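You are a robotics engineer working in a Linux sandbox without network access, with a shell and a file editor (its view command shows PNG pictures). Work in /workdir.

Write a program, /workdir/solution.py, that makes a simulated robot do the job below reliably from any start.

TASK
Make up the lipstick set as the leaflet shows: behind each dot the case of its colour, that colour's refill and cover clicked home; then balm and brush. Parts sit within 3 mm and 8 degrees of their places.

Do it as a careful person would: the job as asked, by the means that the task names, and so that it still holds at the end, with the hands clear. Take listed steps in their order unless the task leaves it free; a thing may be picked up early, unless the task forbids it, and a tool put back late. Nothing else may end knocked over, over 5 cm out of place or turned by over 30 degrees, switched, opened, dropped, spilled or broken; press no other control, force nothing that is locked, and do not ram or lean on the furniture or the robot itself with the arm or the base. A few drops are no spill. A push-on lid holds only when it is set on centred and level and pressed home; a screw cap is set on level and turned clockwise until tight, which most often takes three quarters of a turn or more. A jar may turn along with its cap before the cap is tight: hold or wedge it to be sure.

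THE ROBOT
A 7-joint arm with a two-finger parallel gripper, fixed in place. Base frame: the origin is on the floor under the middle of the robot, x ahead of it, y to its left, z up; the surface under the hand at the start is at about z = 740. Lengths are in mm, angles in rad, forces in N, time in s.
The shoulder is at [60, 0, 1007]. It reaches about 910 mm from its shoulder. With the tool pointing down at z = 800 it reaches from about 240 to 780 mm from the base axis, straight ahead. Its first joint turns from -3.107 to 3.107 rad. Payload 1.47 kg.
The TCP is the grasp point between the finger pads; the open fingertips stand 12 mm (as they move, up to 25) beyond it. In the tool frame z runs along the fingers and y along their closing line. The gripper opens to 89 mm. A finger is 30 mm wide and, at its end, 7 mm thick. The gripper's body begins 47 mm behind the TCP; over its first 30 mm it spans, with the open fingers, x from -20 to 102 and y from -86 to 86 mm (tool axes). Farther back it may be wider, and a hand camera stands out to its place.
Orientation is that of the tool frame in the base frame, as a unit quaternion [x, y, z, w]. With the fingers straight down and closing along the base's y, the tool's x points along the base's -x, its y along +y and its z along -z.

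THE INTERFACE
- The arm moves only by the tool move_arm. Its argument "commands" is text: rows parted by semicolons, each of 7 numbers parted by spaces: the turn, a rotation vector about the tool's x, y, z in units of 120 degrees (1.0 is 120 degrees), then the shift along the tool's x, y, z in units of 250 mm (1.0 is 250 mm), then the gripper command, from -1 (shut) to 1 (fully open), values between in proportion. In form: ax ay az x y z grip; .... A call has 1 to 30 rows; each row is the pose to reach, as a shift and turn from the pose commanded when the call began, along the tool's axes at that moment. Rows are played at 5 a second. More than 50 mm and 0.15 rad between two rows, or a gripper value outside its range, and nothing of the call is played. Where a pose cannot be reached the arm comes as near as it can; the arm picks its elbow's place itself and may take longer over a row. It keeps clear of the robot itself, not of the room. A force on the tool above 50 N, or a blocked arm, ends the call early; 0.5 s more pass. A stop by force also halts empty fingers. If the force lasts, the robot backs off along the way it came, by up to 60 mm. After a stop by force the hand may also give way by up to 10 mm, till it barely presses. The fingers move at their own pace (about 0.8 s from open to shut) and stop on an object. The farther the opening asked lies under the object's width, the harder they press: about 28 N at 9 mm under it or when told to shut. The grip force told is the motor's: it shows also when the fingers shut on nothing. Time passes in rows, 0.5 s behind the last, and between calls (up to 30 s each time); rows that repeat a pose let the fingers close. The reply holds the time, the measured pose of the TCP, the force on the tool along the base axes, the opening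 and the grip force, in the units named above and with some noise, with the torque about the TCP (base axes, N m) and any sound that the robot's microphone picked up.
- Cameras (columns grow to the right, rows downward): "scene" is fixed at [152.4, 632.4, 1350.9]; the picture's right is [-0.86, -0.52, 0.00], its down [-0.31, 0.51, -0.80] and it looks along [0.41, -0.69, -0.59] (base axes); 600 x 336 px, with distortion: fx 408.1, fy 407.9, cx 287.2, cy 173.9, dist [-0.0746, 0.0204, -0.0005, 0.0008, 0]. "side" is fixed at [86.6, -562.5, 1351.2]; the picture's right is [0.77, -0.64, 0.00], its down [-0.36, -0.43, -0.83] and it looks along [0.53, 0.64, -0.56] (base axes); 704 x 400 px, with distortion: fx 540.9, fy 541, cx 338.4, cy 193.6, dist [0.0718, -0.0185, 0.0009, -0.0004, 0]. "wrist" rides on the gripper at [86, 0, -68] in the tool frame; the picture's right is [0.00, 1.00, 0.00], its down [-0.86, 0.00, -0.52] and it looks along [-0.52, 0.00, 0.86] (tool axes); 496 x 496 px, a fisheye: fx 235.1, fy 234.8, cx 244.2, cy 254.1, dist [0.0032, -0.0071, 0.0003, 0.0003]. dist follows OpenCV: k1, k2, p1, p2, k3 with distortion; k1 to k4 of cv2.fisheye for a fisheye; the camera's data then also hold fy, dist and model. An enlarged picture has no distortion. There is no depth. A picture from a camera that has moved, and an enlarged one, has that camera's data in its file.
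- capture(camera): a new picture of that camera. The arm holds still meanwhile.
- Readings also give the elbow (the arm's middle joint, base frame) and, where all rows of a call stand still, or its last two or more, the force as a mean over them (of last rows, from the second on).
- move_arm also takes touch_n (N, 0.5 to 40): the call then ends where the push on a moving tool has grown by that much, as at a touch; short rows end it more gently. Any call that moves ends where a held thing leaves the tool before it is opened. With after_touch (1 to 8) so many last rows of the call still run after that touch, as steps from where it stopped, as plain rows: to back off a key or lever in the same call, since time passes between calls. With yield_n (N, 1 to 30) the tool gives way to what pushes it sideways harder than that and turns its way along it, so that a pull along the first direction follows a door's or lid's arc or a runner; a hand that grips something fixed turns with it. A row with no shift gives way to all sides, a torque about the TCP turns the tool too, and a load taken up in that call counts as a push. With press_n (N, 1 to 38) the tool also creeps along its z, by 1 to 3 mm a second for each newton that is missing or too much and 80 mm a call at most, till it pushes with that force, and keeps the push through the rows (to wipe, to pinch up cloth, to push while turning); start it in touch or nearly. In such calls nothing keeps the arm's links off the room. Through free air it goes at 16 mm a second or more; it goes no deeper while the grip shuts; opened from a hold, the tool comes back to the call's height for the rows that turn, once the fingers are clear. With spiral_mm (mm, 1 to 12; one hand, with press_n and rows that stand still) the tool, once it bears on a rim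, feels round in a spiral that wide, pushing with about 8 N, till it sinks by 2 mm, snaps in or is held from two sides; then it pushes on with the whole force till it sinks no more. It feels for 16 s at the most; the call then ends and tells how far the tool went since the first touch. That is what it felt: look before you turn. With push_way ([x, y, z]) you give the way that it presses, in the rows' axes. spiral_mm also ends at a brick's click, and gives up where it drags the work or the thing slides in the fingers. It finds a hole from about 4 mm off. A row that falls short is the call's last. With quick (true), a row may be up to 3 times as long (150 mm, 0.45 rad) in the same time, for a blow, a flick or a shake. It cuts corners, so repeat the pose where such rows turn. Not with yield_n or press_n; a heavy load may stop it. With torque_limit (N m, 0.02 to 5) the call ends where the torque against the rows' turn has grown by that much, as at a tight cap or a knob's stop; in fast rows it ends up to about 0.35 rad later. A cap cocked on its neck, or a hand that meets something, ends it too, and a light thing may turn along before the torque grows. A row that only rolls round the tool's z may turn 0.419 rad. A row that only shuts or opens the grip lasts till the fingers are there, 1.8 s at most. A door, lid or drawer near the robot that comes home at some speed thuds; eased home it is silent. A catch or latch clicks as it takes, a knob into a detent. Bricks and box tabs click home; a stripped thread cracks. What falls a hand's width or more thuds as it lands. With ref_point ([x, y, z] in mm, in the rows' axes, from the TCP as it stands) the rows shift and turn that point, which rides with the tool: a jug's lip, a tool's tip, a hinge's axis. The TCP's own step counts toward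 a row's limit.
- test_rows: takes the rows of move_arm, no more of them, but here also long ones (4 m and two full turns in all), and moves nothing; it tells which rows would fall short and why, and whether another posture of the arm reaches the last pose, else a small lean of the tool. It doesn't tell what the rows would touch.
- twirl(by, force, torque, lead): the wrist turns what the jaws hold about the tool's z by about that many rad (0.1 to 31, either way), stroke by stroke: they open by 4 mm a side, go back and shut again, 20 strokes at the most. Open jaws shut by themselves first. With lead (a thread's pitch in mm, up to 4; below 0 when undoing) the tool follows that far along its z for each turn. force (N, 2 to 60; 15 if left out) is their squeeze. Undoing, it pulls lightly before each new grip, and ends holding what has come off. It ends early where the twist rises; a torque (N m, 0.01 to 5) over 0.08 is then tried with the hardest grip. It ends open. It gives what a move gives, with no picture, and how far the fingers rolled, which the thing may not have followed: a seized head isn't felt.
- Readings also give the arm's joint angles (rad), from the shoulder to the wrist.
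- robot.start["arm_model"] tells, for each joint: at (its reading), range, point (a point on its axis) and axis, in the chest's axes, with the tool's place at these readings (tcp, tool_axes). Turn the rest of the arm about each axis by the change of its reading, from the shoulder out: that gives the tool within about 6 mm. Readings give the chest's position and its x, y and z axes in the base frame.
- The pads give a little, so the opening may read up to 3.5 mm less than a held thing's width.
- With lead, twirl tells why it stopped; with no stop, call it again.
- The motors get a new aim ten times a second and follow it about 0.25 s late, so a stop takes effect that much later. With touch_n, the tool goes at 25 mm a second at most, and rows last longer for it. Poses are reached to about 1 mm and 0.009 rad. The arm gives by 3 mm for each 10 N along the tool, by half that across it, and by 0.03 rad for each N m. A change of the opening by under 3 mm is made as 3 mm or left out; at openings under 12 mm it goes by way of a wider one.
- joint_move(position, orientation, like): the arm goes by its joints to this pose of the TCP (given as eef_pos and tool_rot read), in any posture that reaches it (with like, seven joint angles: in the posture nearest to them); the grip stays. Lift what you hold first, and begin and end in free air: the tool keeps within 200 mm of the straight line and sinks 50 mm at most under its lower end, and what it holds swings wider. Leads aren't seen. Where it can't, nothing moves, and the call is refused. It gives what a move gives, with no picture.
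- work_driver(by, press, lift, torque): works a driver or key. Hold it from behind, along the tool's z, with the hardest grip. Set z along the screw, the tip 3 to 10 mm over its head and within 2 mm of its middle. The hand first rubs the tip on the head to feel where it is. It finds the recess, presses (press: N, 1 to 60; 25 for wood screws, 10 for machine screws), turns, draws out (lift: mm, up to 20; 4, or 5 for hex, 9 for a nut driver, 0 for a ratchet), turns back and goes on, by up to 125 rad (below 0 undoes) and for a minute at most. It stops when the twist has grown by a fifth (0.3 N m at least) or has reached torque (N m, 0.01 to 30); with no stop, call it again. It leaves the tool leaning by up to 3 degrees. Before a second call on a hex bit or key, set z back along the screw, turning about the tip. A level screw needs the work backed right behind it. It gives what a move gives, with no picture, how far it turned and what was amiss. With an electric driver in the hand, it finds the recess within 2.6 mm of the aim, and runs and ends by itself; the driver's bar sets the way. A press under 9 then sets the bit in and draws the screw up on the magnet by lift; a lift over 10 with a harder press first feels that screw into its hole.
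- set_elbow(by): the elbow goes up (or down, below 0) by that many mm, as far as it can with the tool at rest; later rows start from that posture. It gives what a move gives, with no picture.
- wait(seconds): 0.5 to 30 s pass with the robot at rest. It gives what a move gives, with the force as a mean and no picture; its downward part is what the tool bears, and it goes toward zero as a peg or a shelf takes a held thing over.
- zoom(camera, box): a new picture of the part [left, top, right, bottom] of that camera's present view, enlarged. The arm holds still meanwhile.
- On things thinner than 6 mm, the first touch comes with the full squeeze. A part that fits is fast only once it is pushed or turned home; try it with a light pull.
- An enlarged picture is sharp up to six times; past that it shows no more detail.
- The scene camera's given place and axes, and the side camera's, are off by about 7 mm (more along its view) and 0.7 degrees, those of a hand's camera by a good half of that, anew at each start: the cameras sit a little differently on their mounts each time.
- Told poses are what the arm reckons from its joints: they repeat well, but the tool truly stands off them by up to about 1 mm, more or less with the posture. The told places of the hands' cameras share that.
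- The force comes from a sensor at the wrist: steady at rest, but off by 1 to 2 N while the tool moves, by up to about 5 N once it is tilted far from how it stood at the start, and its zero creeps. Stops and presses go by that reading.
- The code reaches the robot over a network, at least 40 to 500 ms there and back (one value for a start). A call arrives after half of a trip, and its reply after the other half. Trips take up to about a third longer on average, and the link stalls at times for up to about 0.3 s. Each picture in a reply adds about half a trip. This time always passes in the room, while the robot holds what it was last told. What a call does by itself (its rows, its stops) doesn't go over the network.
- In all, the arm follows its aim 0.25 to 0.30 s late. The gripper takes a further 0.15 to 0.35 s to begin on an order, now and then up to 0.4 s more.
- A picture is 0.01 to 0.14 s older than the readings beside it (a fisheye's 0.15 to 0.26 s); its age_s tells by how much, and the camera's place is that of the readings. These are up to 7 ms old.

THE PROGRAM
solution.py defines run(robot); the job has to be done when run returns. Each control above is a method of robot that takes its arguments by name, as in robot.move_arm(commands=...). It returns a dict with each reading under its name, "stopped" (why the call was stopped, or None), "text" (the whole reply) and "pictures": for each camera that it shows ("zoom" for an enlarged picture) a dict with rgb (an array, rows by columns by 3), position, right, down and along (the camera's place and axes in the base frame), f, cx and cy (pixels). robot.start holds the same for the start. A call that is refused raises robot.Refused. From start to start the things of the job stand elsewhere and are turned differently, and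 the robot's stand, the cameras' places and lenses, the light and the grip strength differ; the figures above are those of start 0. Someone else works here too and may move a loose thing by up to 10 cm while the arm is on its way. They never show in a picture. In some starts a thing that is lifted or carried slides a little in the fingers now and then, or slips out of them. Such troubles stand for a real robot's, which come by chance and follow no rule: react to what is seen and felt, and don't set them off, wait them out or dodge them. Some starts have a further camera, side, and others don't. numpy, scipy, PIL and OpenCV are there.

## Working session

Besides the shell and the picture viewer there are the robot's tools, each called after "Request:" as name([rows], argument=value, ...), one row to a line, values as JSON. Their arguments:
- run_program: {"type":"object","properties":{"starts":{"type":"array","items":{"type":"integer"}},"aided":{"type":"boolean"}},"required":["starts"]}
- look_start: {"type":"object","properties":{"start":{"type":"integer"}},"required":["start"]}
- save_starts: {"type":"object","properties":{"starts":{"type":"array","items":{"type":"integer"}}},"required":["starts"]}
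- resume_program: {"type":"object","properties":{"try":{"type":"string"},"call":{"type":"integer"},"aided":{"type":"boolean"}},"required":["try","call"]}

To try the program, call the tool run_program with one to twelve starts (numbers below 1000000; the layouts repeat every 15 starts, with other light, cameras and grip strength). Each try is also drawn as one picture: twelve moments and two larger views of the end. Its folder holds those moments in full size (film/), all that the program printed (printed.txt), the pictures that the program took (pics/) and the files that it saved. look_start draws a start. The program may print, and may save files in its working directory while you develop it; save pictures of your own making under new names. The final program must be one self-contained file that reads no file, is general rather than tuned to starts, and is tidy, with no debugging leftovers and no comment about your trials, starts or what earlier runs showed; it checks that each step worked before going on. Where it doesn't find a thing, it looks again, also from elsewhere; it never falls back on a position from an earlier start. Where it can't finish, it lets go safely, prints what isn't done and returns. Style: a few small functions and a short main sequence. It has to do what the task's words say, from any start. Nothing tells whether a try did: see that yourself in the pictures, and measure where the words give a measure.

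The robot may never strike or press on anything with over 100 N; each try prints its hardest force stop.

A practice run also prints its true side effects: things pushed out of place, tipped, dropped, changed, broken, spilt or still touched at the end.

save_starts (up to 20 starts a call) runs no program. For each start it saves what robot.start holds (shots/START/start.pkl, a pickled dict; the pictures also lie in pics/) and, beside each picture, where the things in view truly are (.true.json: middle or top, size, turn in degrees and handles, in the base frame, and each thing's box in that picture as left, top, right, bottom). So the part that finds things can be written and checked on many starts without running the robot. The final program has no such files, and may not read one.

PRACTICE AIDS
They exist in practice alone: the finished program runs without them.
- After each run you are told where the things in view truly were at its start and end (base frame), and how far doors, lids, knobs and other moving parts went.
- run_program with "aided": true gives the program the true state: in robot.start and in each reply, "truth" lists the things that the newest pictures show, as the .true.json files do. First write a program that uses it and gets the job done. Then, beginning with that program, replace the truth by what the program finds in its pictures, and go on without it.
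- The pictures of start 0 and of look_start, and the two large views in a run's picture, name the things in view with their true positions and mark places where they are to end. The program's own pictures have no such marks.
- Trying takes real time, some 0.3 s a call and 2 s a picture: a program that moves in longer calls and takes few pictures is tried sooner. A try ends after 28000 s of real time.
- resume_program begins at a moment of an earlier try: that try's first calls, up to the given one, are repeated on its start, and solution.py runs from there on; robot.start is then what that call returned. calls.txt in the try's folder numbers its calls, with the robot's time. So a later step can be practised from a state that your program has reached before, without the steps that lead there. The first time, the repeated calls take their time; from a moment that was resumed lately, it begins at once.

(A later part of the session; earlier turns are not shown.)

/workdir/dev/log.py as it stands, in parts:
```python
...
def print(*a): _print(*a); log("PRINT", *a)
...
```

```bash
cd /workdir; python3 - <<'E'
import numpy as np
# stand x y yaw | purple orange pink red | balm | brush (true end positions)
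D={3000:(530,31,160,464,69,511,53,559,36,606,19,474,22,568,-14),4201:(458,-12,97,463,64,469,15,476,-35,482,-85,424,34,435,-66),
5402:(587,92,-14,656,60,609,72,560,84,511,96,642,107,546,133),6603:(451,17,-15,520,-16,472,-4,423,9,375,22,507,31,411,58),
7804:(499,4,166,430,36,479,24,527,13,576,1,444,-11,541,-36),9005:(522,-114,-167,446,-117,495,-106,544,-95,593,-84,480,-153,578,-132),
10206:(552,-47,-57,581,-118,554,-76,527,-34,500,9,603,-73,550,11),11407:(408,-135,-89,396,-211,395,-160,394,-110,393,-60,438,-185,437,-85),
12608:(447,-128,112,432,-52,451,-99,470,-146,489,-192,403,-92,438,-185),13809:(566,-97,-152,494,-121,538,-97,582,-73,626,-50,536,-145,624,-100),
15010:(634,73,130,597,140,629,101,661,63,693,25,580,94,643,15),16211:(434,33,12,510,34,461,24,412,14,363,4,477,70,379,52),
17412:(496,7,-4,570,-13,521,-9,470,-5,420,-1,549,32,448,41),18613:(458,-10,173,385,12,434,7,485,0,534,-6,405,-33,503,-46),
19814:(418,59,-114,375,-3,395,42,416,88,436,133,423,2,465,93)}
H=np.array([(75,-14),(25,-14),(-25,-14),(-75,-14),(50,28),(-50,30)])
for k,d in D.items():
    a=np.radians(d[2]); R=np.array([[np.cos(a),-np.sin(a)],[np.sin(a),np.cos(a)]])
    print(k,np.linalg.norm(H@R.T+d[:2]-np.reshape(d[3:],(6,2)),axis=1).max().round(1),end='; ')
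E
echo; for r in 035_start12608 035_start4201 036_start16211 036_start18613 036_start19814; do echo $r $(grep -B8 -A4 ' wait' runs/$r/calls.txt | awk '{printf "%s:%s ", $1, substr($4,1,4)}'); done; ls runs/036_start16211/pics | head -6; ls runs/036_start16211/pics | wc -l
```

```text
3000 1.3; 4201 1.1; 5402 1.2; 6603 1.1; 7804 1.8; 9005 1.2; 10206 0.9; 11407 1.2; 12608 1.2; 13809 1.4; 15010 0.8; 16211 0.9; 17412 1.3; 18613 1.3; 19814 0.9; 
035_start12608 199:move 200:move 201:capt 202:zoom 203:move 204:move 205:move 206:move 207:wait 208:move 209:capt 210:move 211:capt
035_start4201 357:capt 358:zoom 359:move 360:move 361:move 362:move 363:move 364:move 365:wait 366:move 367:capt 368:zoom 369:move
036_start16211 257:capt 258:zoom 259:move 260:move 261:move 262:move 263:move 264:move 265:wait 266:move 267:capt 268:zoom 269:move
036_start18613 122:capt 123:zoom 124:move 125:move 126:move 127:move 128:move 129:move 130:wait 131:move 132:capt 133:zoom 134:move
036_start19814 271:capt 272:zoom 273:move 274:move 275:move 276:move 277:move 278:move 279:wait 280:move 281:capt 282:zoom 283:move
000_scene.json
000_scene.png
000_side.json
000_side.png
000_wrist.json
000_wrist.png
240
```

View /workdir/runs/036_start19814/film.png

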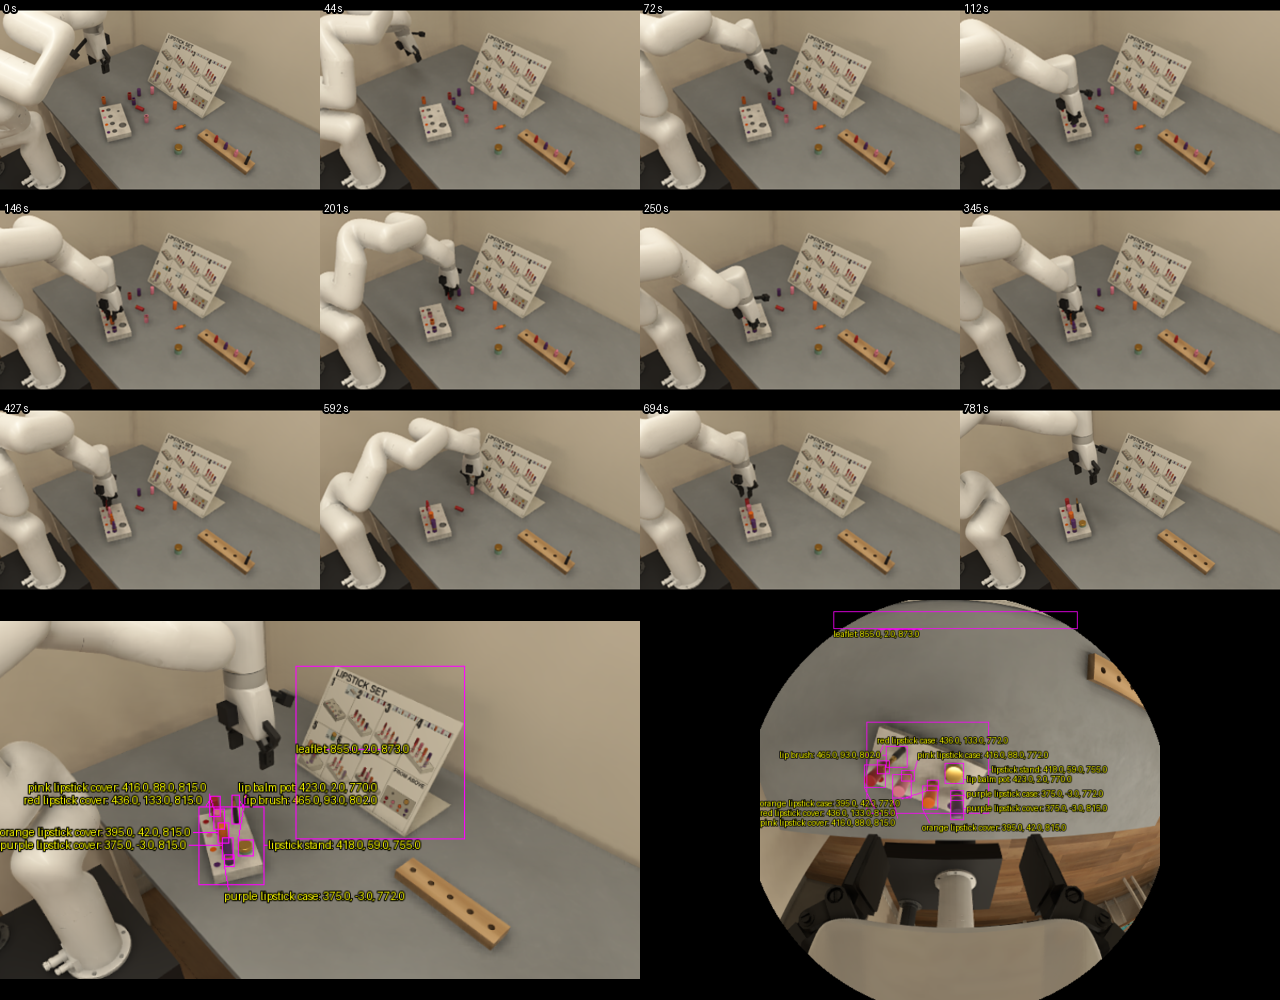

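```bash
cd /workdir; sed -n 195,222p runs/035_start12608/calls.txt | awk '{printf "%s:%s(%s) ", $1,$4,$2}'; echo; python3 - <<'E'
import cv2,glob,numpy as np,json
run='runs/035_start12608'
calls=[l.split() for l in open(run+'/calls.txt')]
pics=sorted(glob.glob(run+'/pics/*.png')); print([p.split('/')[-1] for p in pics[:8]],len(pics))
shots=[int(c[0]) for c in calls if c[3] in('capture','zoom')]
own=[p for p in pics if not p.split('/')[-1].startswith('000')]
print(len(shots),len(own)); print(sorted(set(p.split('_')[-1] for p in own)))
if len(own)==len(shots):
    ims=[]
    for c,p in zip(shots,own):
        if 201<=c<=218:
            im=cv2.resize(cv2.imread(p),(400,400)); cv2.putText(im,str(c),(8,24),0,.8,(0,255,0),2); ims.append(im)
    ims=ims[:8]
    while len(ims)%4: ims.append(ims[0]*0)
    cv2.imwrite('v/a.png',np.vstack([np.hstack(ims[i:i+4]) for i in range(0,len(ims),4)]))
E
```

```text
195:move_arm(394.8) 196:move_arm(396.1) 197:move_arm(397.5) 198:move_arm(399.9) 199:move_arm(401.4) 200:move_arm(406.4) 201:capture(406.8) 202:zoom(407.5) 203:move_arm(409.1) 204:move_arm(412.7) 205:move_arm(414.4) 206:move_arm(416.3) 207:wait(420.3) 208:move_arm(421.8) 209:capture(422.1) 210:move_arm(426.6) 211:capture(427.0) 212:zoom(427.6) 213:move_arm(435.5) 214:capture(435.9) 215:zoom(436.6) 216:move_arm(438.3) 217:move_arm(441.8) 218:move_arm(443.8) 219:move_arm(445.9) 220:move_arm(447.5) 221:move_arm(452.5) 222:move_arm(454.7) 
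['000_scene.png', '000_side.png', '000_wrist.png', '005_wrist.png', '007_wrist.png', '010_wrist.png', '012_wrist.png', '015_wrist.png'] 145
142 142
['wrist.png', 'zoom.png']
```

View /workdir/v/a.png

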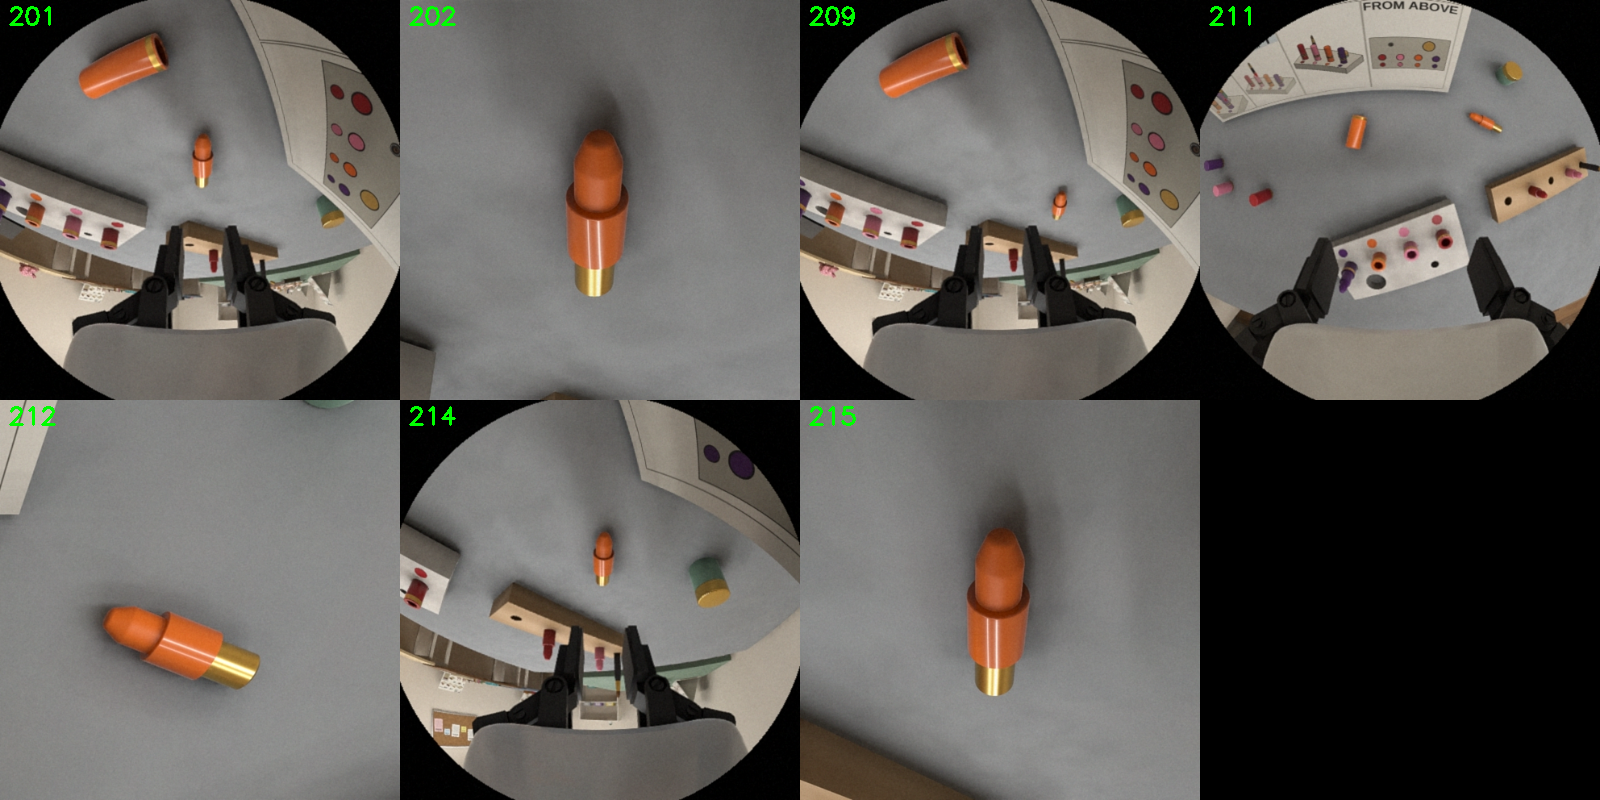

